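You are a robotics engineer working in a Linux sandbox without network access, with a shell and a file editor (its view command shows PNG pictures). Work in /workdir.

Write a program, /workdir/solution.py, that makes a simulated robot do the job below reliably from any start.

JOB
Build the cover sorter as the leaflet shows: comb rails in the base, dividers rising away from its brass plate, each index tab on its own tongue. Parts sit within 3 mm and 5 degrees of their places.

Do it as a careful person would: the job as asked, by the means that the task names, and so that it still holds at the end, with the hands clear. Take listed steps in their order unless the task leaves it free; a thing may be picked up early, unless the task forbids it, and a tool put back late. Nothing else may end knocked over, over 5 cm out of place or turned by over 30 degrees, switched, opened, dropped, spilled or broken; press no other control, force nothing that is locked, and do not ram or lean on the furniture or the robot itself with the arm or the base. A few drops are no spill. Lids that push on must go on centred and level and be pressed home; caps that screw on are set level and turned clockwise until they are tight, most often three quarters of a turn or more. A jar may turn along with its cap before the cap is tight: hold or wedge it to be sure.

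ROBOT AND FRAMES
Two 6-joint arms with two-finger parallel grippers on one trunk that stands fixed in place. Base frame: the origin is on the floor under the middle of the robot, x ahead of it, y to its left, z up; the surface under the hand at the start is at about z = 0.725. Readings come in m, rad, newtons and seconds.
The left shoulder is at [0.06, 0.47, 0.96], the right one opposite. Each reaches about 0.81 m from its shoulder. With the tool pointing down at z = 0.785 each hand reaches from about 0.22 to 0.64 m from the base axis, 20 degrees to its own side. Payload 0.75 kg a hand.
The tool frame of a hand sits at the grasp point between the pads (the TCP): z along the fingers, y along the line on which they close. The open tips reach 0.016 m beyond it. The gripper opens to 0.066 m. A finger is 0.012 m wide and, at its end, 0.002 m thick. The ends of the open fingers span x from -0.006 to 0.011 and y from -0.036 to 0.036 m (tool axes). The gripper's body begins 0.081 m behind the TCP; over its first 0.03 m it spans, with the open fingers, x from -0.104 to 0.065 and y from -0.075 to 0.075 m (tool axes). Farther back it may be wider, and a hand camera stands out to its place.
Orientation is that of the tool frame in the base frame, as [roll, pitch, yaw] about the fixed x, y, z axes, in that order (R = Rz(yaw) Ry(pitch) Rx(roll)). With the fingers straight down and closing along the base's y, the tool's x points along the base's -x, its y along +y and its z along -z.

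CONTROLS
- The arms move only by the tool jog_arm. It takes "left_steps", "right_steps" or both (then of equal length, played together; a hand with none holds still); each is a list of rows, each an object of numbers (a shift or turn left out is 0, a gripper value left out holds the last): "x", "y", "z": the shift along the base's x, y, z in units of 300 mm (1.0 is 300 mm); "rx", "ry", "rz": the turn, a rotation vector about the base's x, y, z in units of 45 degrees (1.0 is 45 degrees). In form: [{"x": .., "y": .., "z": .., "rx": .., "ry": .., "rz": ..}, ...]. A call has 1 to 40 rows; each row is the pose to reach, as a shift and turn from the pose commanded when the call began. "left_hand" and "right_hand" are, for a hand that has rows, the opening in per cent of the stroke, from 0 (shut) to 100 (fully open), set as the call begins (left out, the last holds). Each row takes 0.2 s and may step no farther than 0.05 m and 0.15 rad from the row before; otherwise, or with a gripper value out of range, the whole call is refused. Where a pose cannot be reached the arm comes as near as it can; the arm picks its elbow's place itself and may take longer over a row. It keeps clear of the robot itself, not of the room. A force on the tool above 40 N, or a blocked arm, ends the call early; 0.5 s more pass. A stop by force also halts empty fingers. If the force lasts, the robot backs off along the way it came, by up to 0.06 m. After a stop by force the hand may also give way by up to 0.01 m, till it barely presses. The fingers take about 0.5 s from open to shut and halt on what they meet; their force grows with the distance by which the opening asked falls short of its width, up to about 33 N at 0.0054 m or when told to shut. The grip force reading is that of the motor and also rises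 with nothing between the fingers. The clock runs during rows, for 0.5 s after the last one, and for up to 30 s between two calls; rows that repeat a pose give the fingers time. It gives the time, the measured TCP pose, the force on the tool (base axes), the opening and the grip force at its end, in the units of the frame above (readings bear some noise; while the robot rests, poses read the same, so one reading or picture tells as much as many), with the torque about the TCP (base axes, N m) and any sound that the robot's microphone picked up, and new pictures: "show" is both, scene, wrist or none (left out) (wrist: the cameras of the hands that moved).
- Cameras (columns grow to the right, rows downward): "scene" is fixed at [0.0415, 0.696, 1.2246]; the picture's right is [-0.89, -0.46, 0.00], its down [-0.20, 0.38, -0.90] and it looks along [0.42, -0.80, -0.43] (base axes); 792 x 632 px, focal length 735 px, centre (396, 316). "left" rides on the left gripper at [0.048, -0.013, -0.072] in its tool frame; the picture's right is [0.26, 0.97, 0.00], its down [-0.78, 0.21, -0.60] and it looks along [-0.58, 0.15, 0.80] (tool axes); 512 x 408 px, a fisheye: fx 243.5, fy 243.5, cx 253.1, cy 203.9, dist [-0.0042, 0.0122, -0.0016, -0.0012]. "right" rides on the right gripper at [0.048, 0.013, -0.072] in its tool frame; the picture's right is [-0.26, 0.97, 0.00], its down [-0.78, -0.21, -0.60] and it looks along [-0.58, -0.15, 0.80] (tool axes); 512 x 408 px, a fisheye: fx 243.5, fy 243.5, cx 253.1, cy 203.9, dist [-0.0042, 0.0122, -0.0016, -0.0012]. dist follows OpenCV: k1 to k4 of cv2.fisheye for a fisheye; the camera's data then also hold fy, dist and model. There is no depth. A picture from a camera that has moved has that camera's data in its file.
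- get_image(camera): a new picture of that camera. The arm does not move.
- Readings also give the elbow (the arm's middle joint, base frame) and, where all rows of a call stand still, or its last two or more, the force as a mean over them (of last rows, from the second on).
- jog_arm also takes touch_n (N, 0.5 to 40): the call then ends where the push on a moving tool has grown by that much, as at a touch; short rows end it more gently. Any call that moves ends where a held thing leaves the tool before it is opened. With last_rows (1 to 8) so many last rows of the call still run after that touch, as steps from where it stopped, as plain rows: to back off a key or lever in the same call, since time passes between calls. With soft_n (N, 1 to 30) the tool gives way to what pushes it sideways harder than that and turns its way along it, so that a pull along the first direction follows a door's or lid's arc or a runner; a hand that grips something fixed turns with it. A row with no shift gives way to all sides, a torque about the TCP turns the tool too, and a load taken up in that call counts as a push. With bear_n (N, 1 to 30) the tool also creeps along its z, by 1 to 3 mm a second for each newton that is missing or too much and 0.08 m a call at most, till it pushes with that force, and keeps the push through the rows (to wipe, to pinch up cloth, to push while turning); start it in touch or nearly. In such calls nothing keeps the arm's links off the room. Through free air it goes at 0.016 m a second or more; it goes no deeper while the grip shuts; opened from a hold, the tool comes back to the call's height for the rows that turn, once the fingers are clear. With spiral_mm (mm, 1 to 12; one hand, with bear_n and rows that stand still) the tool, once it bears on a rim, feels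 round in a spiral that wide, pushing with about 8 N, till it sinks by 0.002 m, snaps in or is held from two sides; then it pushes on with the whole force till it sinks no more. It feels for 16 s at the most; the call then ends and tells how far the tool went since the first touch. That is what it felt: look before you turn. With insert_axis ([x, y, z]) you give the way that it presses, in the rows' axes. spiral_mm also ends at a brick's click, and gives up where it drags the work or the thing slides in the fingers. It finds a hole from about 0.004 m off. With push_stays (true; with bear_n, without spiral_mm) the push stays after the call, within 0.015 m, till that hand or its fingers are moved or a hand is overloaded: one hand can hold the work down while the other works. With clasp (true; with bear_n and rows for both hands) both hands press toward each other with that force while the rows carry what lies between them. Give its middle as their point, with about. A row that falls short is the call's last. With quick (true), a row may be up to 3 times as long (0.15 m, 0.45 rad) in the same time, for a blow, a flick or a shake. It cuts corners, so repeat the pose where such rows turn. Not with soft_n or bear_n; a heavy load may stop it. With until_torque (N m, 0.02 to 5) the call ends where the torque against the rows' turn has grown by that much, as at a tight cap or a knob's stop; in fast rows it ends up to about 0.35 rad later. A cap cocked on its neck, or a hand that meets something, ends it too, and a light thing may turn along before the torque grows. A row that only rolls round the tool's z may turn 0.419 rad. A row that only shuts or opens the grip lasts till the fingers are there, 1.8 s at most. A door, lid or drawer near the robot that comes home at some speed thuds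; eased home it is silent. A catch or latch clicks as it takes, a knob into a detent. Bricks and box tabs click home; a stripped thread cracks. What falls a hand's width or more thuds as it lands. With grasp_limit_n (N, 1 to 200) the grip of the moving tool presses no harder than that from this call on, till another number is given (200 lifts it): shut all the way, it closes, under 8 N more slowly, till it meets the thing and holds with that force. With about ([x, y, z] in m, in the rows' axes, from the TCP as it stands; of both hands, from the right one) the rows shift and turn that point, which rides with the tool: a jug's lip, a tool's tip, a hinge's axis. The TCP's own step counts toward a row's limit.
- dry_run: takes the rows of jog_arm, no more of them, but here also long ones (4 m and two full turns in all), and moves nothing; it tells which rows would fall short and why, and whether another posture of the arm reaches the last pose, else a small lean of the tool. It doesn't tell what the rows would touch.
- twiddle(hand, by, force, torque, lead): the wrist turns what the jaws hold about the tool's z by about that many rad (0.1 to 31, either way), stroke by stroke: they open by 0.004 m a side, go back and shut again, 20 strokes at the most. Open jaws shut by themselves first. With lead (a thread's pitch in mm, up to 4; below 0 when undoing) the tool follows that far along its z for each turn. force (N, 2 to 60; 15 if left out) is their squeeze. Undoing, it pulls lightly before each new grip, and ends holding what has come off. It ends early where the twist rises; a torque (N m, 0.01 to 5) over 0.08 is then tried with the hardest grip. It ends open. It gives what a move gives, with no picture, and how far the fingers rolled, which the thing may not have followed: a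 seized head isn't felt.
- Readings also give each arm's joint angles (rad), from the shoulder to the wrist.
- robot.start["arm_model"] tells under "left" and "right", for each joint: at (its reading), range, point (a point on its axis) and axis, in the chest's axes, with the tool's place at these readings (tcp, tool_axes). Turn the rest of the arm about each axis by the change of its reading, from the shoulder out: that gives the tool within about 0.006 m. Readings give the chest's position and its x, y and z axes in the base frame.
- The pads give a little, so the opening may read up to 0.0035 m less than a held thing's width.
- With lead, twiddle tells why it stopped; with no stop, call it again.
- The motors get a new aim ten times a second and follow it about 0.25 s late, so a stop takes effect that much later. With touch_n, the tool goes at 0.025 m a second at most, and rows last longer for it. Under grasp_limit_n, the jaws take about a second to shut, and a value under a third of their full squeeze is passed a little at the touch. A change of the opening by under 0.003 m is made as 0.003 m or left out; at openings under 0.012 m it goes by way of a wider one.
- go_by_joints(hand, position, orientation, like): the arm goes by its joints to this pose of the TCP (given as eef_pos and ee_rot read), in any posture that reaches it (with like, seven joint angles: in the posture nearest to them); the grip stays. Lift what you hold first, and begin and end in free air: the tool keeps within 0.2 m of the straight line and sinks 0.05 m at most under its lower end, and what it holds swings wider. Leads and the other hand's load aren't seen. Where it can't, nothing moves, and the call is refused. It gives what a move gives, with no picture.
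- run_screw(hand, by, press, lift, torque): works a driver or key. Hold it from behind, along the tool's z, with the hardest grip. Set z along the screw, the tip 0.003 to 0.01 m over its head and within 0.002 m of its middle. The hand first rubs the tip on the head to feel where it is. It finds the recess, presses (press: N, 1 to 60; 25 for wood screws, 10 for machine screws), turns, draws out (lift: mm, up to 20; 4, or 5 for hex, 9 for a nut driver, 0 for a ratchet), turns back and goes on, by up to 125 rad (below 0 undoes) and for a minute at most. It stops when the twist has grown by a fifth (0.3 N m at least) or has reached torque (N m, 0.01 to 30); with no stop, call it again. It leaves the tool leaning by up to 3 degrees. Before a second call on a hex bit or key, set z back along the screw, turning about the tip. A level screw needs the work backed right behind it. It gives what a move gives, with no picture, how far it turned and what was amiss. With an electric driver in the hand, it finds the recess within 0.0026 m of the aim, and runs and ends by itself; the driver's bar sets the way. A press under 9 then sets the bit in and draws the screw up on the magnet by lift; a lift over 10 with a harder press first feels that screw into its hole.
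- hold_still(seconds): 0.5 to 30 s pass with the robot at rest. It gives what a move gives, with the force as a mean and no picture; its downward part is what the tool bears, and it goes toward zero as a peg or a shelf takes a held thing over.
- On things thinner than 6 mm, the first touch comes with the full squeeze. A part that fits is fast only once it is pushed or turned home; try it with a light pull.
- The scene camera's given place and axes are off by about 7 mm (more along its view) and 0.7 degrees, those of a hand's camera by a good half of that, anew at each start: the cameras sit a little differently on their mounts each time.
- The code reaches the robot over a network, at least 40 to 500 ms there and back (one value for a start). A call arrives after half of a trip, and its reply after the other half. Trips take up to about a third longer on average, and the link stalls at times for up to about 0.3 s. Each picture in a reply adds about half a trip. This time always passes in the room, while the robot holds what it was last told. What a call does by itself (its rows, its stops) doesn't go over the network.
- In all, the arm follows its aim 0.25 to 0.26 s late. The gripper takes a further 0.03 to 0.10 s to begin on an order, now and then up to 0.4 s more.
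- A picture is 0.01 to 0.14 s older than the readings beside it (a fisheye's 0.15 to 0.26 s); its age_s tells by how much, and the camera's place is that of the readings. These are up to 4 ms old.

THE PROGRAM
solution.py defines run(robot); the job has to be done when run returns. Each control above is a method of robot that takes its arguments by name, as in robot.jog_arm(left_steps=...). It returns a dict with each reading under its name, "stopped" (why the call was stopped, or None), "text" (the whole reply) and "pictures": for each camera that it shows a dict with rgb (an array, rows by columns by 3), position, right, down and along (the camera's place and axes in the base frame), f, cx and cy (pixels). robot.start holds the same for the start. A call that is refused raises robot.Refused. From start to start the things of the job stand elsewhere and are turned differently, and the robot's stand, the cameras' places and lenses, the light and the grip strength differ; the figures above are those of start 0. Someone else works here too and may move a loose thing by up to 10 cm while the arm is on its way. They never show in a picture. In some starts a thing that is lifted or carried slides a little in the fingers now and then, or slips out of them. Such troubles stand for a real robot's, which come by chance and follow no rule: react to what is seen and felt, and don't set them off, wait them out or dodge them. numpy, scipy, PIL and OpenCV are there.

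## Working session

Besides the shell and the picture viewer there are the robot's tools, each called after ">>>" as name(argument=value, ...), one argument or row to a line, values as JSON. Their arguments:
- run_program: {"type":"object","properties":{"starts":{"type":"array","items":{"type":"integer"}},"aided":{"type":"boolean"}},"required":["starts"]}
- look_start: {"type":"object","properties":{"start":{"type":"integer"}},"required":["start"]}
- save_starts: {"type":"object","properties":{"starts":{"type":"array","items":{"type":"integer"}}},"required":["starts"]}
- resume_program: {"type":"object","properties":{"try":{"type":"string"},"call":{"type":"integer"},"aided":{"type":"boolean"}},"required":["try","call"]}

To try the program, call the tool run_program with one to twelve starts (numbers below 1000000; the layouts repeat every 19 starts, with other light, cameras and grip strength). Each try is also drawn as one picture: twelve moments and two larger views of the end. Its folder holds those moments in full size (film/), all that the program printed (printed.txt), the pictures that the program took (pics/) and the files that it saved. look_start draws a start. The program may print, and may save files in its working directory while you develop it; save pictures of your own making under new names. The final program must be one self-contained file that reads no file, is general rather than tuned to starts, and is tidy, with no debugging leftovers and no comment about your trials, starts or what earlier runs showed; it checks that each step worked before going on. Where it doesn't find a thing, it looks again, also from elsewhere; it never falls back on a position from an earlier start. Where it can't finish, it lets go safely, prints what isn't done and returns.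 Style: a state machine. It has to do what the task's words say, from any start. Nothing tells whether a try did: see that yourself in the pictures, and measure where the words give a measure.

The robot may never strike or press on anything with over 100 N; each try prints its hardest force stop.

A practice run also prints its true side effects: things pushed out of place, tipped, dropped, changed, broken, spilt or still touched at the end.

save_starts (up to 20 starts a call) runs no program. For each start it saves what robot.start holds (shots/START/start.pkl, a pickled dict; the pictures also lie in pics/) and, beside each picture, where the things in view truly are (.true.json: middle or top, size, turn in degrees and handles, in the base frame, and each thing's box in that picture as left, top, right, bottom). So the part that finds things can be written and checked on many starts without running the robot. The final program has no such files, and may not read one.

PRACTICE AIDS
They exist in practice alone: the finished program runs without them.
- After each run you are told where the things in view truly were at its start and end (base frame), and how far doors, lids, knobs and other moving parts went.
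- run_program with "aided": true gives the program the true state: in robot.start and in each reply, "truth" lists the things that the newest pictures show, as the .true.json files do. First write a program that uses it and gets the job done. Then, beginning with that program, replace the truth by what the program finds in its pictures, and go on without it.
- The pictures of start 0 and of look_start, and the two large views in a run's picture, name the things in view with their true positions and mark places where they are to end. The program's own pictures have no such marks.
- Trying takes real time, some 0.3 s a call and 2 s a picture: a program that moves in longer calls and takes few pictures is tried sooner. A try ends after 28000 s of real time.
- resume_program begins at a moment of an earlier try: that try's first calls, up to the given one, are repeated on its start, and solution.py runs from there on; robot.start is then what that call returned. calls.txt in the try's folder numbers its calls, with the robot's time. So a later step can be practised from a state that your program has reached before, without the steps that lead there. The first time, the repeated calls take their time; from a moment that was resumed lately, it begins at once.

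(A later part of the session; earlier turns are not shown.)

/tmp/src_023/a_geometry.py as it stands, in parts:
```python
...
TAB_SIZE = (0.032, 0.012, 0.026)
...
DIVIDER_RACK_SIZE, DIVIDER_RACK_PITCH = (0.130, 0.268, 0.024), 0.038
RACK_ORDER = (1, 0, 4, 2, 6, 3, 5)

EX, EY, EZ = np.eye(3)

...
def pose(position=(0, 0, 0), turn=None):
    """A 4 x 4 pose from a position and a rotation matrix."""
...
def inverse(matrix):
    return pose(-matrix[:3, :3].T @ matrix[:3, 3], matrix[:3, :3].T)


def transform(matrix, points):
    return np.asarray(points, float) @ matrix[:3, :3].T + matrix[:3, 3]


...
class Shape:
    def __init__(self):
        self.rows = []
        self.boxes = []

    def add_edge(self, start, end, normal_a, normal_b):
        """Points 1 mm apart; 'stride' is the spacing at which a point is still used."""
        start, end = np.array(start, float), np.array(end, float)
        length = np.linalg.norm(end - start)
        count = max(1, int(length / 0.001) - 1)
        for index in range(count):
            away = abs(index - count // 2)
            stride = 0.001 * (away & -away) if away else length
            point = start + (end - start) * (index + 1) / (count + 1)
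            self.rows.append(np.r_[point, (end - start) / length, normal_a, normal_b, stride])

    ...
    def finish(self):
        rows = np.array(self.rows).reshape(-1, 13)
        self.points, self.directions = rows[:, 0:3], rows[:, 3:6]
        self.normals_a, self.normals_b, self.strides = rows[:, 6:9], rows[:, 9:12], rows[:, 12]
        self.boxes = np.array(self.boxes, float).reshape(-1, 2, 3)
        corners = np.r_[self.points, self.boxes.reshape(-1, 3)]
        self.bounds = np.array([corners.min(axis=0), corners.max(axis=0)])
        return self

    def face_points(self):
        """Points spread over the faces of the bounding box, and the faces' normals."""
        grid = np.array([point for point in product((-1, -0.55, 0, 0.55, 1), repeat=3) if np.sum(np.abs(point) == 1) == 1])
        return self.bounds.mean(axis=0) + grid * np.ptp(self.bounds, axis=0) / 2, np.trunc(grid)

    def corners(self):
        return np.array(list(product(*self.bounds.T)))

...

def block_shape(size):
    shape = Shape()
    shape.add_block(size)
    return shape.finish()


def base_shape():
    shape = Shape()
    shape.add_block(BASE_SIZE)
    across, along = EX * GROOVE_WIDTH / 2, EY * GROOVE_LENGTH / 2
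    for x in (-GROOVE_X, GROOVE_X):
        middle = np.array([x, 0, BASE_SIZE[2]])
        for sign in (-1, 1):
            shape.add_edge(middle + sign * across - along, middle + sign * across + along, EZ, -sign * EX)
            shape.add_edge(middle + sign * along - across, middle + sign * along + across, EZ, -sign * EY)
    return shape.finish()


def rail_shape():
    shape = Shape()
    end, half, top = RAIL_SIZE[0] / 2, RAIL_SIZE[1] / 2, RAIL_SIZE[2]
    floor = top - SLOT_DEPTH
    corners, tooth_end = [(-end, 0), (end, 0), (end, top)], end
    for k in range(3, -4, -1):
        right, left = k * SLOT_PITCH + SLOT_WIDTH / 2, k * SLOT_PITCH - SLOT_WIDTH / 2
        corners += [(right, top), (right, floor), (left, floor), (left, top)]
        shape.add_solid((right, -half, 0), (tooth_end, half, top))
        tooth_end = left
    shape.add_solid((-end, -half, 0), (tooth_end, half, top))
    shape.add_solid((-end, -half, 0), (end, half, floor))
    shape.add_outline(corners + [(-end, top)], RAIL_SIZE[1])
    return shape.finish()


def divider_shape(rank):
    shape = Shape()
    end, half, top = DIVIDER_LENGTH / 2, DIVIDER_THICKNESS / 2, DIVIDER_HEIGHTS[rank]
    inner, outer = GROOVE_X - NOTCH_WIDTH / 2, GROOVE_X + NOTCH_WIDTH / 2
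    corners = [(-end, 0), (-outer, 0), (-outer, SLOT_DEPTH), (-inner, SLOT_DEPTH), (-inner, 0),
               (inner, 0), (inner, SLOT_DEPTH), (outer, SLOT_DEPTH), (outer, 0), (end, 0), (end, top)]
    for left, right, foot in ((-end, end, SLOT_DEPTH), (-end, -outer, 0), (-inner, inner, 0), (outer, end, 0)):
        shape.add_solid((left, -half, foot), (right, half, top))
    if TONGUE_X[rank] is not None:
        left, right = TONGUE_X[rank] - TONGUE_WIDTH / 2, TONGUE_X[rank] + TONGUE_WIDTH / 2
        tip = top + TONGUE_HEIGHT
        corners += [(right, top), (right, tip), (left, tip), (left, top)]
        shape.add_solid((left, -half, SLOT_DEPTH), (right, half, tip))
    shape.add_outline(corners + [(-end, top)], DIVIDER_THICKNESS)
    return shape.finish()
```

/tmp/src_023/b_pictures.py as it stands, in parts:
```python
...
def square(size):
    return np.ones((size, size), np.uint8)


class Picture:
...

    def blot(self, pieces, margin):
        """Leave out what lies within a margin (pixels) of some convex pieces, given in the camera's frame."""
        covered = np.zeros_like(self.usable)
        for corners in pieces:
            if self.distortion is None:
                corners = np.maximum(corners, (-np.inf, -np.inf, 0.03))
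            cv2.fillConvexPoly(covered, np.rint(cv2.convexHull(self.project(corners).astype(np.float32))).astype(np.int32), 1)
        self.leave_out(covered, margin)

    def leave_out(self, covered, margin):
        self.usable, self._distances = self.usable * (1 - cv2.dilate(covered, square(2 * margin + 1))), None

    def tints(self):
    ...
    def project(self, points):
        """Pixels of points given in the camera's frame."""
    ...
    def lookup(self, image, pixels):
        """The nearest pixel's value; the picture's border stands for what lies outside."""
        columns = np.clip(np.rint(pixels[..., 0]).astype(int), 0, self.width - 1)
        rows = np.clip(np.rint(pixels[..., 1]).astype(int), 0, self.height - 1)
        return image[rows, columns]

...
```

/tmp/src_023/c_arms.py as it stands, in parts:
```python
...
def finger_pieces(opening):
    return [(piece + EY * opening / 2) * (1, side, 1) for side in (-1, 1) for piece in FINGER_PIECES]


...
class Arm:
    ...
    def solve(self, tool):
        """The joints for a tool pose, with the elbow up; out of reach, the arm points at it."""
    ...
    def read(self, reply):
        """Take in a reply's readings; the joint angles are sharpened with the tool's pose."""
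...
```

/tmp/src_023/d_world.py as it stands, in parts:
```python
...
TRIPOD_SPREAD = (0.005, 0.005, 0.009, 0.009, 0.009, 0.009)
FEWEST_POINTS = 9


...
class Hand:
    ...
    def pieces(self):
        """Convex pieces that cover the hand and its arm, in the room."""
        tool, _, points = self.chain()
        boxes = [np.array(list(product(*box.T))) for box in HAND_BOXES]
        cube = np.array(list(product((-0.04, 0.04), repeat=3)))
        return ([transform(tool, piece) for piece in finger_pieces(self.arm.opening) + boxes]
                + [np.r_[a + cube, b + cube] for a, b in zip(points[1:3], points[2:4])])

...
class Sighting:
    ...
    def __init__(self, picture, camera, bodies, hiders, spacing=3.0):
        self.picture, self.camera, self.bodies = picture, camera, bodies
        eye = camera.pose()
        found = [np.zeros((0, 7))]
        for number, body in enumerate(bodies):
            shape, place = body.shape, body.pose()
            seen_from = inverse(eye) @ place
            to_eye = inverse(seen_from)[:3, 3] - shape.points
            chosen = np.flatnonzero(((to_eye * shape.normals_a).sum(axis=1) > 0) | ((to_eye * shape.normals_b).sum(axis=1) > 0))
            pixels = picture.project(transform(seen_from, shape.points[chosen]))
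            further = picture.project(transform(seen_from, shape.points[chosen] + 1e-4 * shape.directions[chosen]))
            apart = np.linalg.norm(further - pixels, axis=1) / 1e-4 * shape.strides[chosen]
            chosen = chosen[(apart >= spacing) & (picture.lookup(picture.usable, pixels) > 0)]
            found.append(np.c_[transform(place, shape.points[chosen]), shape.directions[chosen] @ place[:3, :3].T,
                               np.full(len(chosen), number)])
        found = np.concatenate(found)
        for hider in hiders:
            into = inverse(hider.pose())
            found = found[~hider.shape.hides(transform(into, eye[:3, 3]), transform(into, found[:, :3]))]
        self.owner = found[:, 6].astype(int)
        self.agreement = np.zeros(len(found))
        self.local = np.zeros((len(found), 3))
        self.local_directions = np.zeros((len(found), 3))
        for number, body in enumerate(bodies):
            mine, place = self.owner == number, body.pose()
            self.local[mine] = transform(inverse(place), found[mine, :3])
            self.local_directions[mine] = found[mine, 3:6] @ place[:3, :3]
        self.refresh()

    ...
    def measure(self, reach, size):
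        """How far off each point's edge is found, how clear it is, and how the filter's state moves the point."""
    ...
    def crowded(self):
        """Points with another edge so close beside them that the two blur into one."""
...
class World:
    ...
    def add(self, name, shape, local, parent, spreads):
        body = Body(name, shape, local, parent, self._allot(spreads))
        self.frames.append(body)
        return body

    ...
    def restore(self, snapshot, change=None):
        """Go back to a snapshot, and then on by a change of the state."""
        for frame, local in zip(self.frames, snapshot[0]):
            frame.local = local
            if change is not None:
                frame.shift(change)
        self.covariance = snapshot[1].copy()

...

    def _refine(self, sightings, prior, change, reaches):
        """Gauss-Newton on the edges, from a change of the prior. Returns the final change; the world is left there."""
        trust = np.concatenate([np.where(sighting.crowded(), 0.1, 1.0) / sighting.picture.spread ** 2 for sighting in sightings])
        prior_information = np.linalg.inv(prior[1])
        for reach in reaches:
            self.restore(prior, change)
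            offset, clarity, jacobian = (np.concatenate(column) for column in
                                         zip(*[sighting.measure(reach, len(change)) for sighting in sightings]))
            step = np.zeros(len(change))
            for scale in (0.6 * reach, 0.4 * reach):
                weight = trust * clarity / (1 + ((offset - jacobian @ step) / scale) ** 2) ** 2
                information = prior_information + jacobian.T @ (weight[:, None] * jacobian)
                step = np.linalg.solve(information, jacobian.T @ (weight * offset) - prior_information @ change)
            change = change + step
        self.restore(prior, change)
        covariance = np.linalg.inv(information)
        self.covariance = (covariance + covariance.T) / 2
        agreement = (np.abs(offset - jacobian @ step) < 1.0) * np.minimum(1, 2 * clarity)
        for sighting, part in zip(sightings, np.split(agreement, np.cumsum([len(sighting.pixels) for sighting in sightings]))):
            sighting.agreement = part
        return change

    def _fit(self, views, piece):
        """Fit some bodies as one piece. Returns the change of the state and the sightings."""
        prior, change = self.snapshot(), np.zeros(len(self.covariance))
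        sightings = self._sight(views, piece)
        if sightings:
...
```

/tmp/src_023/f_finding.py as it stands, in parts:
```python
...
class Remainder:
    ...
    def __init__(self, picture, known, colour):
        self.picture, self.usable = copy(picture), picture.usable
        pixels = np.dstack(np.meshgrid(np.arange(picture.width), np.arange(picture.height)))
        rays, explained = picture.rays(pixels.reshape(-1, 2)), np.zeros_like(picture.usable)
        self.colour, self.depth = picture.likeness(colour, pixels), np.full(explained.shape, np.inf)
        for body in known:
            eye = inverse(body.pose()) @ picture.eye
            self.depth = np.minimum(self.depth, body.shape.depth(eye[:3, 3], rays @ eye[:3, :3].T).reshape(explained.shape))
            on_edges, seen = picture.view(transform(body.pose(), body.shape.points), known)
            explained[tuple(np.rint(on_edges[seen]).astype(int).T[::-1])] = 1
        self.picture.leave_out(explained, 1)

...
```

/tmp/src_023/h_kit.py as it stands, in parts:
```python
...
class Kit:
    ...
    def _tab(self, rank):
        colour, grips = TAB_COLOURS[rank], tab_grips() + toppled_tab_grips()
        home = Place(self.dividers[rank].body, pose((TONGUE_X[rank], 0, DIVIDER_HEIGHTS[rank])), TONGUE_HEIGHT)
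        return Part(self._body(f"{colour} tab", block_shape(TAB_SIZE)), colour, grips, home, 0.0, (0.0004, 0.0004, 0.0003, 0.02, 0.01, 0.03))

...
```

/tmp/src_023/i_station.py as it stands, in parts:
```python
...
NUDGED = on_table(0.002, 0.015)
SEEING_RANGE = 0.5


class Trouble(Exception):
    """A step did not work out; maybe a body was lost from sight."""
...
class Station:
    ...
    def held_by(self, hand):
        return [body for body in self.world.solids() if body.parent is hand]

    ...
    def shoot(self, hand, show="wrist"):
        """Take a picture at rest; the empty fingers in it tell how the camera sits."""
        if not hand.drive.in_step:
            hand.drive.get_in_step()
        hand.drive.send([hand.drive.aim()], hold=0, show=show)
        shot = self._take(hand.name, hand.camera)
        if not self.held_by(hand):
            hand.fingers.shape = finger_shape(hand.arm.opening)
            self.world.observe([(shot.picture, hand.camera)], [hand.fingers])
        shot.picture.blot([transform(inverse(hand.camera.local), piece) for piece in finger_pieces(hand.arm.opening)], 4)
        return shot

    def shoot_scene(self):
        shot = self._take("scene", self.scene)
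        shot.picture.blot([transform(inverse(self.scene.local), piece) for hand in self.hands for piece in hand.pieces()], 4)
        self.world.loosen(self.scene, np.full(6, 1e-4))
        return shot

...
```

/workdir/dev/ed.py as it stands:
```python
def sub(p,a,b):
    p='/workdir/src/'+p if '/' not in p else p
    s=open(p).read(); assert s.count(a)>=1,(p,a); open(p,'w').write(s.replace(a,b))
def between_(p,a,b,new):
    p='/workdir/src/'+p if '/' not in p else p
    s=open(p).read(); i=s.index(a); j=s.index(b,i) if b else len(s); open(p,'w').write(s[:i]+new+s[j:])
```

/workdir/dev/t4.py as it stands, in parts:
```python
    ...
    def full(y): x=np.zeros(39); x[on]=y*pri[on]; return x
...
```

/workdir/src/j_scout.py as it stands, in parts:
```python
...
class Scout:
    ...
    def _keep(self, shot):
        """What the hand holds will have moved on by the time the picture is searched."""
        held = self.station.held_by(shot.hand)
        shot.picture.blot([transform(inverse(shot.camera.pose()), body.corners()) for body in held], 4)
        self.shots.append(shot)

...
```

```bash
cd /workdir; cat > /tmp/p3.py <<'E'
exec(open('/workdir/dev/ed.py').read())
sub('a_geometry.py','''    def __init__(self):
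        self.rows = []
        self.boxes = []
''','''    """Its edges are rounded with a radius."""

    def __init__(self, radius=0.0):
        self.radius, self.rows, self.boxes = radius, [], []
''')
sub('a_geometry.py','''        count = max(1, int(length / 0.001) - 1)
''','''        count, number = max(1, int(length / 0.001) - 1), len(self.rows)
''')
sub('a_geometry.py','normal_a, normal_b, stride])','normal_a, normal_b, stride, number])')
sub('a_geometry.py','''reshape(-1, 13)
        self.points, self.directions = rows[:, 0:3], rows[:, 3:6]
        self.normals_a, self.normals_b, self.strides = rows[:, 6:9], rows[:, 9:12], rows[:, 12]
''','''reshape(-1, 14)
        self.points, self.directions, self.normals_a, self.normals_b = np.split(rows[:, :12], 4, axis=1)
        self.strides, self.edges = rows[:, 12:].T
''')
sub('a_geometry.py','''    def face_points(self):''','''    def seen_from(self, eye):
        """Which points face an eye, and where on their rounded edges they seem to lie."""
        a, b = (((eye - self.points) * normals).sum(axis=1, keepdims=True) for normals in (self.normals_a, self.normals_b))
        outward = np.where(a * b < 0, np.abs(b) * self.normals_a + np.abs(a) * self.normals_b, self.normals_a + self.normals_b)
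        inward = self.normals_a + self.normals_b - outward / np.linalg.norm(outward, axis=1, keepdims=True)
        return np.maximum(a, b)[:, 0] > 0, self.points - self.radius * inward

    def face_points(self):''')
sub('a_geometry.py','''def block_shape(size):
    shape = Shape()''','''def block_shape(size, radius=0.0):
    shape = Shape(radius)''')
sub('a_geometry.py','''def base_shape():
    shape = Shape()''','''def base_shape():
    shape = Shape(BASE_RADIUS)''')
sub('a_geometry.py','''def rail_shape():
    shape = Shape()''','''def rail_shape():
    shape = Shape(PLATE_RADIUS)''')
sub('a_geometry.py','''def divider_shape(rank):
    shape = Shape()''','''def divider_shape(rank):
    shape = Shape(PLATE_RADIUS)''')
sub('a_geometry.py','''RACK_ORDER = (1, 0, 4, 2, 6, 3, 5)
''','''RACK_ORDER = (1, 0, 4, 2, 6, 3, 5)
TAB_RADIUS, PLATE_RADIUS, BASE_RADIUS = 0.0, 0.0, 0.0
''')
sub('h_kit.py','block_shape(TAB_SIZE))','block_shape(TAB_SIZE, TAB_RADIUS))')
between_('d_world.py','        found = [np.zeros((0, 7))]','        found = np.concatenate(found)','''        found = [np.zeros((0, 8))]
        for number, body in enumerate(bodies):
            shape, place = body.shape, body.pose()
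            seen_from = inverse(eye) @ place
            facing, points = shape.seen_from(inverse(seen_from)[:3, 3])
            chosen = np.flatnonzero(facing)
            pixels = picture.project(transform(seen_from, points[chosen]))
            further = picture.project(transform(seen_from, points[chosen] + 1e-4 * shape.directions[chosen]))
            apart = np.linalg.norm(further - pixels, axis=1) / 1e-4 * shape.strides[chosen]
            chosen = chosen[(apart >= spacing) & (picture.lookup(picture.usable, pixels) > 0)]
            found.append(np.c_[transform(place, points[chosen]), shape.directions[chosen] @ place[:3, :3].T,
                               np.full(len(chosen), number), shape.edges[chosen]])
''')
sub('d_world.py','''        self.owner = found[:, 6].astype(int)
''','''        self.owner = found[:, 6].astype(int)
        self.edge_starts = np.diff(found[:, 6:], axis=0, prepend=-1).any(axis=1)
        self.scale = picture.focal[0] / np.linalg.norm(found[:, :3] - eye[:3, 3], axis=1)
''')
between_('d_world.py','    def _refine(','        for sighting, part in zip(sightings, np.split(agreement','''    def _refine(self, sightings, prior, change, reaches):
        """Gauss-Newton on the edges, from a change of the prior. Returns the final change; the world is left there.

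        Apart from the noise of its points, each edge may seem shifted as a whole by the light on it.
        """
        trust = np.concatenate([np.where(sighting.crowded(), 0.1, 1.0) / sighting.picture.spread ** 2 for sighting in sightings])
        scales = np.concatenate([sighting.scale for sighting in sightings])
        starts = np.flatnonzero(np.concatenate([sighting.edge_starts for sighting in sightings]))
        prior_information, firmness = np.linalg.inv(prior[1]), (EDGE_SPREAD * scales[starts]) ** -2
        for reach in reaches:
            self.restore(prior, change)
            offset, clarity, jacobian = (np.concatenate(column) for column in
                                         zip(*[sighting.measure(reach, len(change)) for sighting in sightings]))
            step, both = np.zeros(len(change)), np.c_[jacobian, offset]
            for scale in (0.6 * reach, 0.4 * reach):
                weight = trust * clarity / (1 + ((offset - jacobian @ step) / scale) ** 2) ** 2
                by_edge = np.add.reduceat(weight[:, None] * both, starts)
                sums = both.T @ (weight[:, None] * both) - by_edge.T / (firmness + np.add.reduceat(weight, starts)) @ by_edge
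                information = prior_information + sums[:-1, :-1]
                step = np.linalg.solve(information, sums[:-1, -1] - prior_information @ change)
            change = change + step
        self.restore(prior, change)
        covariance = np.linalg.inv(information)
        self.covariance = (covariance + covariance.T) / 2
        agreement = (np.abs(offset - jacobian @ step) < np.maximum(1.0, EDGE_LEEWAY * scales)) * np.minimum(1, 2 * clarity)
''')
sub('d_world.py','''FEWEST_POINTS = 9
''','''EDGE_SPREAD, EDGE_LEEWAY = 1e-7, 0.0
FEWEST_POINTS = 9
''')
sub('b_pictures.py','''    def blot(self, pieces, margin):
        """Leave out what lies within a margin (pixels) of some convex pieces, given in the camera's frame."""
        covered''','''    def cover(self, pieces, margin):
        """What lies within a margin (pixels) of some convex pieces, given in the camera's frame."""
        covered''')
sub('b_pictures.py','''        self.leave_out(covered, margin)

    def leave_out(self, covered, margin):
        self.usable, self._distances = self.usable * (1 - cv2.dilate(covered, square(2 * margin + 1))), None
''','''        return cv2.dilate(covered, square(2 * margin + 1))

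    def blot(self, pieces, in_front=()):
        self.leave_out(self.cover(pieces, 4) > self.cover(in_front, 3))

    def leave_out(self, covered):
        self.usable, self._distances = self.usable * (covered == 0), None
''')
sub('f_finding.py','self.picture.leave_out(explained, 1)','self.picture.leave_out(cv2.dilate(explained, square(3)))')
sub('j_scout.py','for body in held], 4)','for body in held])')
sub('i_station.py','for piece in hand.pieces()], 4)','for piece in hand.pieces()])')
sub('i_station.py','''        shot.picture.blot([transform(inverse(hand.camera.local), piece) for piece in finger_pieces(hand.arm.opening)], 4)
''','''        unhidden = [body for body in self.held_by(hand) if hand.arm.opening > WIDE_OPEN]
        shot.picture.blot([transform(inverse(hand.camera.local), piece) for piece in finger_pieces(hand.arm.opening)],
                          [transform(inverse(hand.camera.pose()), body.corners()) for body in unhidden])
''')
sub('i_station.py','''SEEING_RANGE = 0.5
''','''SEEING_RANGE = 0.5
# From this opening on, the camera looks along between the fingers, and they hide nothing of what they hold.
WIDE_OPEN = 1
''')
E
python /tmp/p3.py; grep -n "blot\|leave_out" src/*.py; sleep 330; cat /tmp/r1.out /tmp/r2.out | grep "^0\|Error\|ended"
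```

```text
src/b_pictures.py:56:    def blot(self, pieces, in_front=()):
src/b_pictures.py:57:        self.leave_out(self.cover(pieces, 4) > self.cover(in_front, 3))
src/b_pictures.py:59:    def leave_out(self, covered):
src/f_finding.py:169:        self.picture.leave_out(cv2.dilate(explained, square(3)))
src/i_station.py:129:        shot.picture.blot([transform(inverse(hand.camera.local), piece) for piece in finger_pieces(hand.arm.opening)],
src/i_station.py:135:        shot.picture.blot([transform(inverse(self.scene.local), piece) for hand in self.hands for piece in hand.pieces()])
src/j_scout.py:26:        shot.picture.blot([transform(inverse(shot.camera.pose()), body.corners()) for body in held])
023_start17 1340
023_start85 1622
023_start29 1393
022_start14 1419
022_start15 1567
```

```bash
cd /workdir; ls; ls ops; cat /tmp/r1.out /tmp/r2.out | tail -20; ps aux | grep python | head; wc -l src/*.py
```

```text
build.sh
cases
dev
ops
packs
pics
runs
shots
solution.py
src
start0
022_start14.pkl
022_start15.pkl
023_start17.pkl
023_start29.pkl
023_start85.pkl
lift: the divider 6 has slipped out of the fingers
grasp: the divider 6 is not between the fingers
dropped divider 2 38
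lift: the divider 2 has slipped out of the fingers
023_start29 1393
dropped green tab 41
lift: the green tab has slipped out of the fingers
dropped purple tab 33
lift: the purple tab has slipped out of the fingers
dropped red tab 47
lift: the red tab has slipped out of the fingers
release: the red tab does not sit right
022_start14 1419
dropped blue tab 33
lift: the blue tab has slipped out of the fingers
dropped orange tab 99
lift: the orange tab has slipped out of the fingers
dropped yellow tab 45
lift: the yellow tab has slipped out of the fingers
022_start15 1567
agent    15264  0.0  0.0   4320  2652 ?        S    18:42   0:00 grep python
   245 src/a_geometry.py
   168 src/b_pictures.py
   182 src/c_arms.py
   387 src/d_world.py
   105 src/e_motion.py
   227 src/f_finding.py
   258 src/g_planning.py
   213 src/h_kit.py
   172 src/i_station.py
   236 src/j_scout.py
   113 src/k_seating.py
   297 src/l_builder.py
  2603 total
```

```bash
cd /workdir; cat src/a_geometry.py src/b_pictures.py
```

```text
from collections import Counter
from contextlib import contextmanager
from copy import copy
from enum import Enum, auto
from functools import partial
from itertools import product

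import cv2
import numpy as np
from scipy.spatial import cKDTree
from scipy.spatial.transform import Rotation

# --------------------------------------------------------------------------------------
# The kit (metres). A part's frame stands at the middle of its foot, x along it, z up.
# The base's x points to the right and its y away from the brass plate.
# --------------------------------------------------------------------------------------
TABLE_Z = 0.725
BASE_SIZE = (0.210, 0.220, 0.020)
GROOVE_X, GROOVE_WIDTH, GROOVE_LENGTH, GROOVE_DEPTH = 0.088, 0.007, 0.197, 0.008
RAIL_SIZE = (0.196, 0.006, 0.048)
SLOT_PITCH, SLOT_WIDTH, SLOT_DEPTH = 0.028, 0.006, 0.020
DIVIDER_LENGTH, DIVIDER_THICKNESS, NOTCH_WIDTH = 0.204, 0.005, 0.007
DIVIDER_HEIGHTS = tuple(0.056 + 0.011 * k for k in range(7))
TONGUE_X = (None, -0.070, -0.042, -0.014, 0.014, 0.042, 0.070)
TONGUE_WIDTH, TONGUE_HEIGHT = 0.016, 0.010
TAB_SIZE = (0.032, 0.012, 0.026)
TAB_COLOURS = (None, "red", "orange", "yellow", "green", "blue", "purple")
RACK_FLOOR = 0.010
RAIL_RACK_SIZE, RAIL_RACK_PITCH = (0.150, 0.084, 0.022), 0.044
DIVIDER_RACK_SIZE, DIVIDER_RACK_PITCH = (0.130, 0.268, 0.024), 0.038
RACK_ORDER = (1, 0, 4, 2, 6, 3, 5)
TAB_RADIUS, PLATE_RADIUS, BASE_RADIUS = 0.0, 0.0, 0.0

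EX, EY, EZ = np.eye(3)


# --------------------------------------------------------------------------------------
# Poses
# --------------------------------------------------------------------------------------
def rotation(vector):
    """The rotation matrix of a rotation vector."""
    return cv2.Rodrigues(np.asarray(vector, float))[0]


def rotation_vector(matrix):
    return Rotation.from_matrix(matrix[:3, :3]).as_rotvec()


def pose(position=(0, 0, 0), turn=None):
    """A 4 x 4 pose from a position and a rotation matrix."""
    matrix = np.eye(4)
    matrix[:3, 3] = position
    if turn is not None:
        matrix[:3, :3] = turn
    return matrix


def upright(x, y, z, yaw=0.0):
    return pose((x, y, z), rotation(EZ * yaw))


def nudge(change):
    """The pose of a small shift and rotation vector."""
    return pose(change[:3], rotation(change[3:]))


def inverse(matrix):
    return pose(-matrix[:3, :3].T @ matrix[:3, 3], matrix[:3, :3].T)


def transform(matrix, points):
    return np.asarray(points, float) @ matrix[:3, :3].T + matrix[:3, 3]


def transform_by_each(matrices, points):
    return points @ np.swapaxes(matrices[:, :3, :3], 1, 2) + matrices[:, None, :3, 3]


def yaw_of(matrix):
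    return np.arctan2(matrix[1, 0], matrix[0, 0])


def wrap(angle, period=2 * np.pi):
    return (angle + period / 2) % period - period / 2


def turn_between(a, b):
    return np.arccos(np.clip((np.trace(a[:3, :3].T @ b[:3, :3]) - 1) / 2, -1, 1))


def between(start, end, longest_shift, longest_turn, fewest=1):
    """Evenly spaced poses on the straight way from one pose to another, without the first."""
    shift, turn = end[:3, 3] - start[:3, 3], rotation_vector(end[:3, :3] @ start[:3, :3].T)
    count = max(fewest, 1 + int(max(np.linalg.norm(shift) / longest_shift, np.linalg.norm(turn) / longest_turn)))
    return [pose(start[:3, 3] + shift * part, rotation(turn * part) @ start[:3, :3])
            for part in np.arange(1, count + 1) / count]


def in_own_axes(matrix, spreads):
    """The spreads of shifts and turns, given in a frame's parent's axes, roughly in its own."""
    return np.sqrt(np.square(np.reshape(spreads, (2, 3))) @ matrix[:3, :3] ** 2).ravel()


def frame_twists(matrix):
    """Columns: the world twists of shifts along and turns about a frame's own axes."""
    axes = matrix[:3, :3]
    return np.block([[axes, np.cross(matrix[:3, 3], axes.T).T], [np.zeros((3, 3)), axes]])


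# --------------------------------------------------------------------------------------
# Shapes: points on the edges, to match with pictures, and boxes, to know what hides what
# --------------------------------------------------------------------------------------
class Shape:
    """Its edges are rounded with a radius."""

    def __init__(self, radius=0.0):
        self.radius, self.rows, self.boxes = radius, [], []

    def add_edge(self, start, end, normal_a, normal_b):
        """Points 1 mm apart; 'stride' is the spacing at which a point is still used."""
        start, end = np.array(start, float), np.array(end, float)
        length = np.linalg.norm(end - start)
        count, number = max(1, int(length / 0.001) - 1), len(self.rows)
        for index in range(count):
            away = abs(index - count // 2)
            stride = 0.001 * (away & -away) if away else length
            point = start + (end - start) * (index + 1) / (count + 1)
            self.rows.append(np.r_[point, (end - start) / length, normal_a, normal_b, stride, number])

    def add_solid(self, low, high):
        self.boxes.append((low, high))

    def add_block(self, size):
        low, high = np.multiply(size, (-0.5, -0.5, 0)), np.multiply(size, (0.5, 0.5, 1))
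        self.add_solid(low, high)
        self.add_outline([(low[0], 0), (high[0], 0), (high[0], high[2]), (low[0], high[2])], size[1])

    def add_outline(self, corners, thickness):
        """The edges of a plate whose outline runs anticlockwise in x and z."""
        corners = np.array([(x, 0, z) for x, z in corners])
        sides = np.roll(corners, -1, axis=0) - corners
        normals = np.cross(EY, sides / np.linalg.norm(sides, axis=1, keepdims=True))
        half = EY * thickness / 2
        for k, (corner, side, normal) in enumerate(zip(corners, sides, normals)):
            self.add_edge(corner + half, corner + side + half, normal, EY)
            self.add_edge(corner - half, corner + side - half, normal, -EY)
            if normals[k - 1] @ side < 0:
                self.add_edge(corner - half, corner + half, normals[k - 1], normal)

    def finish(self):
        rows = np.array(self.rows).reshape(-1, 14)
        self.points, self.directions, self.normals_a, self.normals_b = np.split(rows[:, :12], 4, axis=1)
        self.strides, self.edges = rows[:, 12:].T
        self.boxes = np.array(self.boxes, float).reshape(-1, 2, 3)
        corners = np.r_[self.points, self.boxes.reshape(-1, 3)]
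        self.bounds = np.array([corners.min(axis=0), corners.max(axis=0)])
        return self

    def seen_from(self, eye):
        """Which points face an eye, and where on their rounded edges they seem to lie."""
        a, b = (((eye - self.points) * normals).sum(axis=1, keepdims=True) for normals in (self.normals_a, self.normals_b))
        outward = np.where(a * b < 0, np.abs(b) * self.normals_a + np.abs(a) * self.normals_b, self.normals_a + self.normals_b)
        inward = self.normals_a + self.normals_b - outward / np.linalg.norm(outward, axis=1, keepdims=True)
        return np.maximum(a, b)[:, 0] > 0, self.points - self.radius * inward

    def face_points(self):
        """Points spread over the faces of the bounding box, and the faces' normals."""
        grid = np.array([point for point in product((-1, -0.55, 0, 0.55, 1), repeat=3) if np.sum(np.abs(point) == 1) == 1])
        return self.bounds.mean(axis=0) + grid * np.ptp(self.bounds, axis=0) / 2, np.trunc(grid)

    def corners(self):
        return np.array(list(product(*self.bounds.T)))

    def depth(self, eye, rays, limit=np.inf):
        """After how many of their lengths some rays from an eye meet the boxes (all in the shape's frame)."""
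        rays, depth = np.where(np.abs(rays) < 1e-9, 1e-9, rays)[:, None], np.zeros(len(rays))
        for boxes in (self.bounds[None], self.boxes):
            met = depth < limit
            near, far = (boxes[:, 0] + 2e-4 - eye) / rays[met], (boxes[:, 1] - 2e-4 - eye) / rays[met]
            enter, leave = np.minimum(near, far).max(axis=2), np.maximum(near, far).min(axis=2)
            depth[met] = np.where((enter < leave) & (leave > 0), enter, np.inf).min(axis=1)
        return depth

    def hides(self, eye, points):
        return self.depth(eye, points - eye, 1) < 1

    def distance(self, points, within):
        """How far outside the boxes the points lie, as far as that is less than 'within'."""
        distance = np.full(points.shape[:-1], within)
        near = ((points > self.bounds[0] - within) & (points < self.bounds[1] + within)).all(axis=-1)
        outside = np.abs(points[near][:, None] - self.boxes.mean(axis=1)) - np.ptp(self.boxes, axis=1) / 2
        apart = np.linalg.norm(np.maximum(outside, 0), axis=2) + np.minimum(outside.max(axis=2), 0)
        distance[near] = np.minimum(within, apart.min(axis=1))
        return distance


def block_shape(size, radius=0.0):
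    shape = Shape(radius)
    shape.add_block(size)
    return shape.finish()


def base_shape():
    shape = Shape(BASE_RADIUS)
    shape.add_block(BASE_SIZE)
    across, along = EX * GROOVE_WIDTH / 2, EY * GROOVE_LENGTH / 2
    for x in (-GROOVE_X, GROOVE_X):
        middle = np.array([x, 0, BASE_SIZE[2]])
        for sign in (-1, 1):
            shape.add_edge(middle + sign * across - along, middle + sign * across + along, EZ, -sign * EX)
            shape.add_edge(middle + sign * along - across, middle + sign * along + across, EZ, -sign * EY)
    return shape.finish()


def rail_shape():
    shape = Shape(PLATE_RADIUS)
    end, half, top = RAIL_SIZE[0] / 2, RAIL_SIZE[1] / 2, RAIL_SIZE[2]
    floor = top - SLOT_DEPTH
    corners, tooth_end = [(-end, 0), (end, 0), (end, top)], end
    for k in range(3, -4, -1):
        right, left = k * SLOT_PITCH + SLOT_WIDTH / 2, k * SLOT_PITCH - SLOT_WIDTH / 2
        corners += [(right, top), (right, floor), (left, floor), (left, top)]
        shape.add_solid((right, -half, 0), (tooth_end, half, top))
        tooth_end = left
    shape.add_solid((-end, -half, 0), (tooth_end, half, top))
    shape.add_solid((-end, -half, 0), (end, half, floor))
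    shape.add_outline(corners + [(-end, top)], RAIL_SIZE[1])
    return shape.finish()


def divider_shape(rank):
    shape = Shape(PLATE_RADIUS)
    end, half, top = DIVIDER_LENGTH / 2, DIVIDER_THICKNESS / 2, DIVIDER_HEIGHTS[rank]
    inner, outer = GROOVE_X - NOTCH_WIDTH / 2, GROOVE_X + NOTCH_WIDTH / 2
    corners = [(-end, 0), (-outer, 0), (-outer, SLOT_DEPTH), (-inner, SLOT_DEPTH), (-inner, 0),
               (inner, 0), (inner, SLOT_DEPTH), (outer, SLOT_DEPTH), (outer, 0), (end, 0), (end, top)]
    for left, right, foot in ((-end, end, SLOT_DEPTH), (-end, -outer, 0), (-inner, inner, 0), (outer, end, 0)):
        shape.add_solid((left, -half, foot), (right, half, top))
    if TONGUE_X[rank] is not None:
        left, right = TONGUE_X[rank] - TONGUE_WIDTH / 2, TONGUE_X[rank] + TONGUE_WIDTH / 2
        tip = top + TONGUE_HEIGHT
        corners += [(right, top), (right, tip), (left, tip), (left, top)]
        shape.add_solid((left, -half, SLOT_DEPTH), (right, half, tip))
    shape.add_outline(corners + [(-end, top)], DIVIDER_THICKNESS)
    return shape.finish()


# --------------------------------------------------------------------------------------
# Pictures
# --------------------------------------------------------------------------------------
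# Each colour runs from a deep to a pale tint: log(red / green) and log(blue / green), less the table's.
# Where a picture glares, it runs on through a bleached tint to white.
TINTS = {
    "red": ((1.25, 0.00), (0.70, 0.05), (0.40, 0.10)), "orange": ((0.72, -0.85), (0.52, -0.38), (0.18, -0.22)),
    "yellow": ((0.33, -1.20), (0.18, -0.38), (0.14, -0.22)), "green": ((-0.48, -0.33), (-0.22, -0.17), (-0.10, -0.05)),
    "blue": ((-0.32, 0.58), (-0.10, 0.40), (0.00, 0.27)), "purple": ((0.53, 0.68), (0.28, 0.38), (0.22, 0.28)),
    "table": ((-0.02, 0.00), (0.03, 0.01), (0.08, 0.07)), "walnut": ((0.52, -0.14), (0.24, 0.12), (0.20, 0.12)),
    "cherry": ((0.68, -0.32), (0.45, -0.06), (0.20, -0.03)), "plywood": ((0.38, -0.28), (0.16, 0.04), (0.14, 0.06)),
}
GLARE = 240


def square(size):
    return np.ones((size, size), np.uint8)


class Picture:
    """One picture with its lens and the maps that the matching works on."""

    DIRECTIONS = 8

    def __init__(self, data):
        self.rgb = np.ascontiguousarray(data["rgb"])
        self.focal = np.array([data["f"], data.get("fy", data["f"])])
        self.centre = np.array([data["cx"], data["cy"]])
        self.distortion = np.array(data["dist"]) if "dist" in data else None
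        axes = np.array([data["right"], data["down"], data["along"]]).T
        self.given_pose = pose(data["position"], Rotation.from_matrix(axes).as_matrix())
        self.height, self.width = self.rgb.shape[:2]
        self.smooth = cv2.GaussianBlur(self.rgb.astype(np.float32), (0, 0), 0.6)
        red, green, blue = cv2.split(self.smooth)
        self.features = cv2.merge([(red + green + blue) / 3, 1.6 * (red - green), 0.8 * (green - blue)])
        self.usable = np.zeros((self.height, self.width), np.uint8)
        self.usable[3:-3, 3:-3] = 1
        if self.distortion is not None:
            rows, columns = np.ogrid[:self.height, :self.width]
            self.usable[np.hypot(columns - self.centre[0], rows - self.centre[1]) > 1.03 * self.focal[0]] = 0
        self.spread = 1.5 if self.distortion is None else 0.9
        self.eye = self.given_pose
        self._distances = self._tints = self._white = None

    def cover(self, pieces, margin):
        """What lies within a margin (pixels) of some convex pieces, given in the camera's frame."""
        covered = np.zeros_like(self.usable)
        for corners in pieces:
            if self.distortion is None:
                corners = np.maximum(corners, (-np.inf, -np.inf, 0.03))
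            cv2.fillConvexPoly(covered, np.rint(cv2.convexHull(self.project(corners).astype(np.float32))).astype(np.int32), 1)
        return cv2.dilate(covered, square(2 * margin + 1))

    def blot(self, pieces, in_front=()):
        self.leave_out(self.cover(pieces, 4) > self.cover(in_front, 3))

    def leave_out(self, covered):
        self.usable, self._distances = self.usable * (covered == 0), None

    def tints(self):
        if self._tints is None:
            logs = np.log(self.smooth + 8)
            tints = logs[..., ::2] - logs[..., 1:2]
            greenish = tints[(self.usable > 0) & (tints.max(axis=2) < -0.02) & (self.smooth[..., 1] < GLARE)]
            self._white = -np.median(greenish, axis=0) if len(greenish) > 3000 else np.full(2, 0.14, np.float32)
            self._tints = tints + self._white
        return self._tints

    def likeness(self, colour, pixels):
        """How well (0 to 1) the pixels fit a colour; sheer white fits any colour a little."""
        def fit(tints, start, end):
            off, span = tints - start, end - start
            miss = off - np.clip(off @ span / (span @ span), 0, 1)[..., None] * span
            return np.exp(-(miss ** 2).sum(axis=-1) / (2 * 0.08 ** 2))

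        tints, glares = self.lookup(self.tints(), pixels), self.lookup(self.smooth, pixels).max(axis=-1) > GLARE
        run = np.array([*TINTS[colour], self._white], np.float32)
        likeness, glaring = fit(tints, *run[:2]), tints[glares]
        likeness[glares] = np.max([fit(glaring, *run[k:k + 2]) for k in range(3)], axis=0) * np.minimum(
            1, 0.2 + np.linalg.norm(glaring - self._white, axis=1) / (0.4 * np.linalg.norm(run[0] - self._white)))
        return likeness

    def view(self, points, hiders=()):
        """The pixels of points in the room, and which of them can be seen."""
        pixels = self.project(transform(inverse(self.eye), points))
        seen = self.lookup(self.usable, pixels) > 0
        for hider in hiders:
            into = inverse(hider.pose())
            seen[seen] = ~hider.shape.hides(transform(into, self.eye[:3, 3]), transform(into, points[seen]))
        return pixels, seen

    def _bend(self, angle):
        return np.polyval(np.r_[self.distortion[::-1], 1], angle * angle)

    def project(self, points):
        """Pixels of points given in the camera's frame."""
        if self.distortion is None:
            scale = 1 / np.maximum(points[..., 2], 1e-4)
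        else:
            radius = np.hypot(points[..., 0], points[..., 1]) + 1e-12
            angle = np.minimum(np.arctan2(radius, points[..., 2]), 1.6)
            scale = angle * self._bend(angle) / radius
        return self.centre + self.focal * points[..., :2] * scale[..., None]

    def rays(self, pixels):
        """Directions, in the camera's frame, in which pixels look."""
        flat = (np.asarray(pixels, float) - self.centre) / self.focal
        radius = np.linalg.norm(flat, axis=-1, keepdims=True) + 1e-12
        angle = np.arctan(radius)
        if self.distortion is not None:
            for _ in range(6):
                angle = radius / self._bend(angle)
        return np.concatenate([flat / radius * np.sin(angle), np.cos(angle)], axis=-1)

    def lookup(self, image, pixels):
        """The nearest pixel's value; the picture's border stands for what lies outside."""
        columns = np.clip(np.rint(pixels[..., 0]).astype(int), 0, self.width - 1)
        rows = np.clip(np.rint(pixels[..., 1]).astype(int), 0, self.height - 1)
        return image[rows, columns]

    @staticmethod
    def sample(image, pixels):
        pixels = pixels.astype(np.float32)
        return cv2.remap(image, pixels[..., 0], pixels[..., 1], cv2.INTER_LINEAR, borderMode=cv2.BORDER_REPLICATE)

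    def edge_distances(self):
        """For each direction of an edge's normal, the distance to the nearest such edge."""
        if self._distances is None:
            gx = cv2.Sobel(self.features, cv2.CV_32F, 1, 0, scale=1 / 8)
            gy = cv2.Sobel(self.features, cv2.CV_32F, 0, 1, scale=1 / 8)
            xx, xy, yy = (cv2.GaussianBlur((a * b).sum(axis=2), (0, 0), 0.7) for a, b in ((gx, gx), (gx, gy), (gy, gy)))
            angle = 0.5 * np.arctan2(2 * xy, xx - yy)
            normal = np.dstack([np.cos(angle), np.sin(angle)])
            slope = np.linalg.norm(gx * normal[..., :1] + gy * normal[..., 1:], axis=2)
            grid = np.dstack(np.meshgrid(np.arange(self.width), np.arange(self.height)))
            crest = (slope >= self.sample(slope, grid + normal)) & (slope >= self.sample(slope, grid - normal))
            crest &= (slope > 0.035 * (self.features[..., 0] + 40)) & (self.usable > 0)
            step = np.pi / self.DIRECTIONS
            self._distances = np.array([
                cv2.distanceTransform((~(crest & (np.abs(wrap(angle - k * step, np.pi)) < step))).astype(np.uint8),
                                      cv2.DIST_L2, 3) for k in range(self.DIRECTIONS)], np.float16)
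        return self._distances

    def edge_distance(self, pixels, normals):
        """How far each pixel is from an edge with such a normal."""
        turn = np.arctan2(normals[..., 1], normals[..., 0])
        direction = np.rint(turn * self.DIRECTIONS / np.pi).astype(int) % self.DIRECTIONS
        columns = np.clip(np.rint(pixels[..., 0]).astype(int), 0, self.width - 1)
        rows = np.clip(np.rint(pixels[..., 1]).astype(int), 0, self.height - 1)
        return self.edge_distances()[direction, rows, columns].astype(np.float32)

    def find_edges(self, pixels, normals, reach):
        """Along each normal, the offset of the likeliest edge and how clear it is (0 to 1)."""
        offsets = np.arange(-reach - 1, reach + 1.01, 0.5)
        line = pixels[:, None] + offsets[None, :, None] * normals[:, None]
        aside = normals[:, None, ::-1] * (-1, 1)
        profile = sum(self.sample(self.features, line + k * aside) for k in (-1, 0, 1)) / 3
        slope = np.linalg.norm(profile[:, 2:] - profile[:, :-2], axis=2)
        before, middle, after = slope[:, :-2], slope[:, 1:-1], slope[:, 2:]
        contrast = middle / (profile[:, 2:-2, 0] + 40)
        offsets = offsets[2:-2]
        score = ((middle >= before) & (middle > after)) * np.minimum(contrast, 0.15) * np.exp(-(offsets / reach) ** 2)
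        best = (np.arange(len(pixels)), score.argmax(axis=1))
        curvature = np.minimum(before[best] - 2 * middle[best] + after[best], -1e-6)
        offset = offsets[best[1]] + np.clip(0.25 * (before[best] - after[best]) / curvature, -0.3, 0.3)
        return offset, (score[best] > 0) * np.clip((contrast[best] - 0.02) / 0.05, 0, 1)
```

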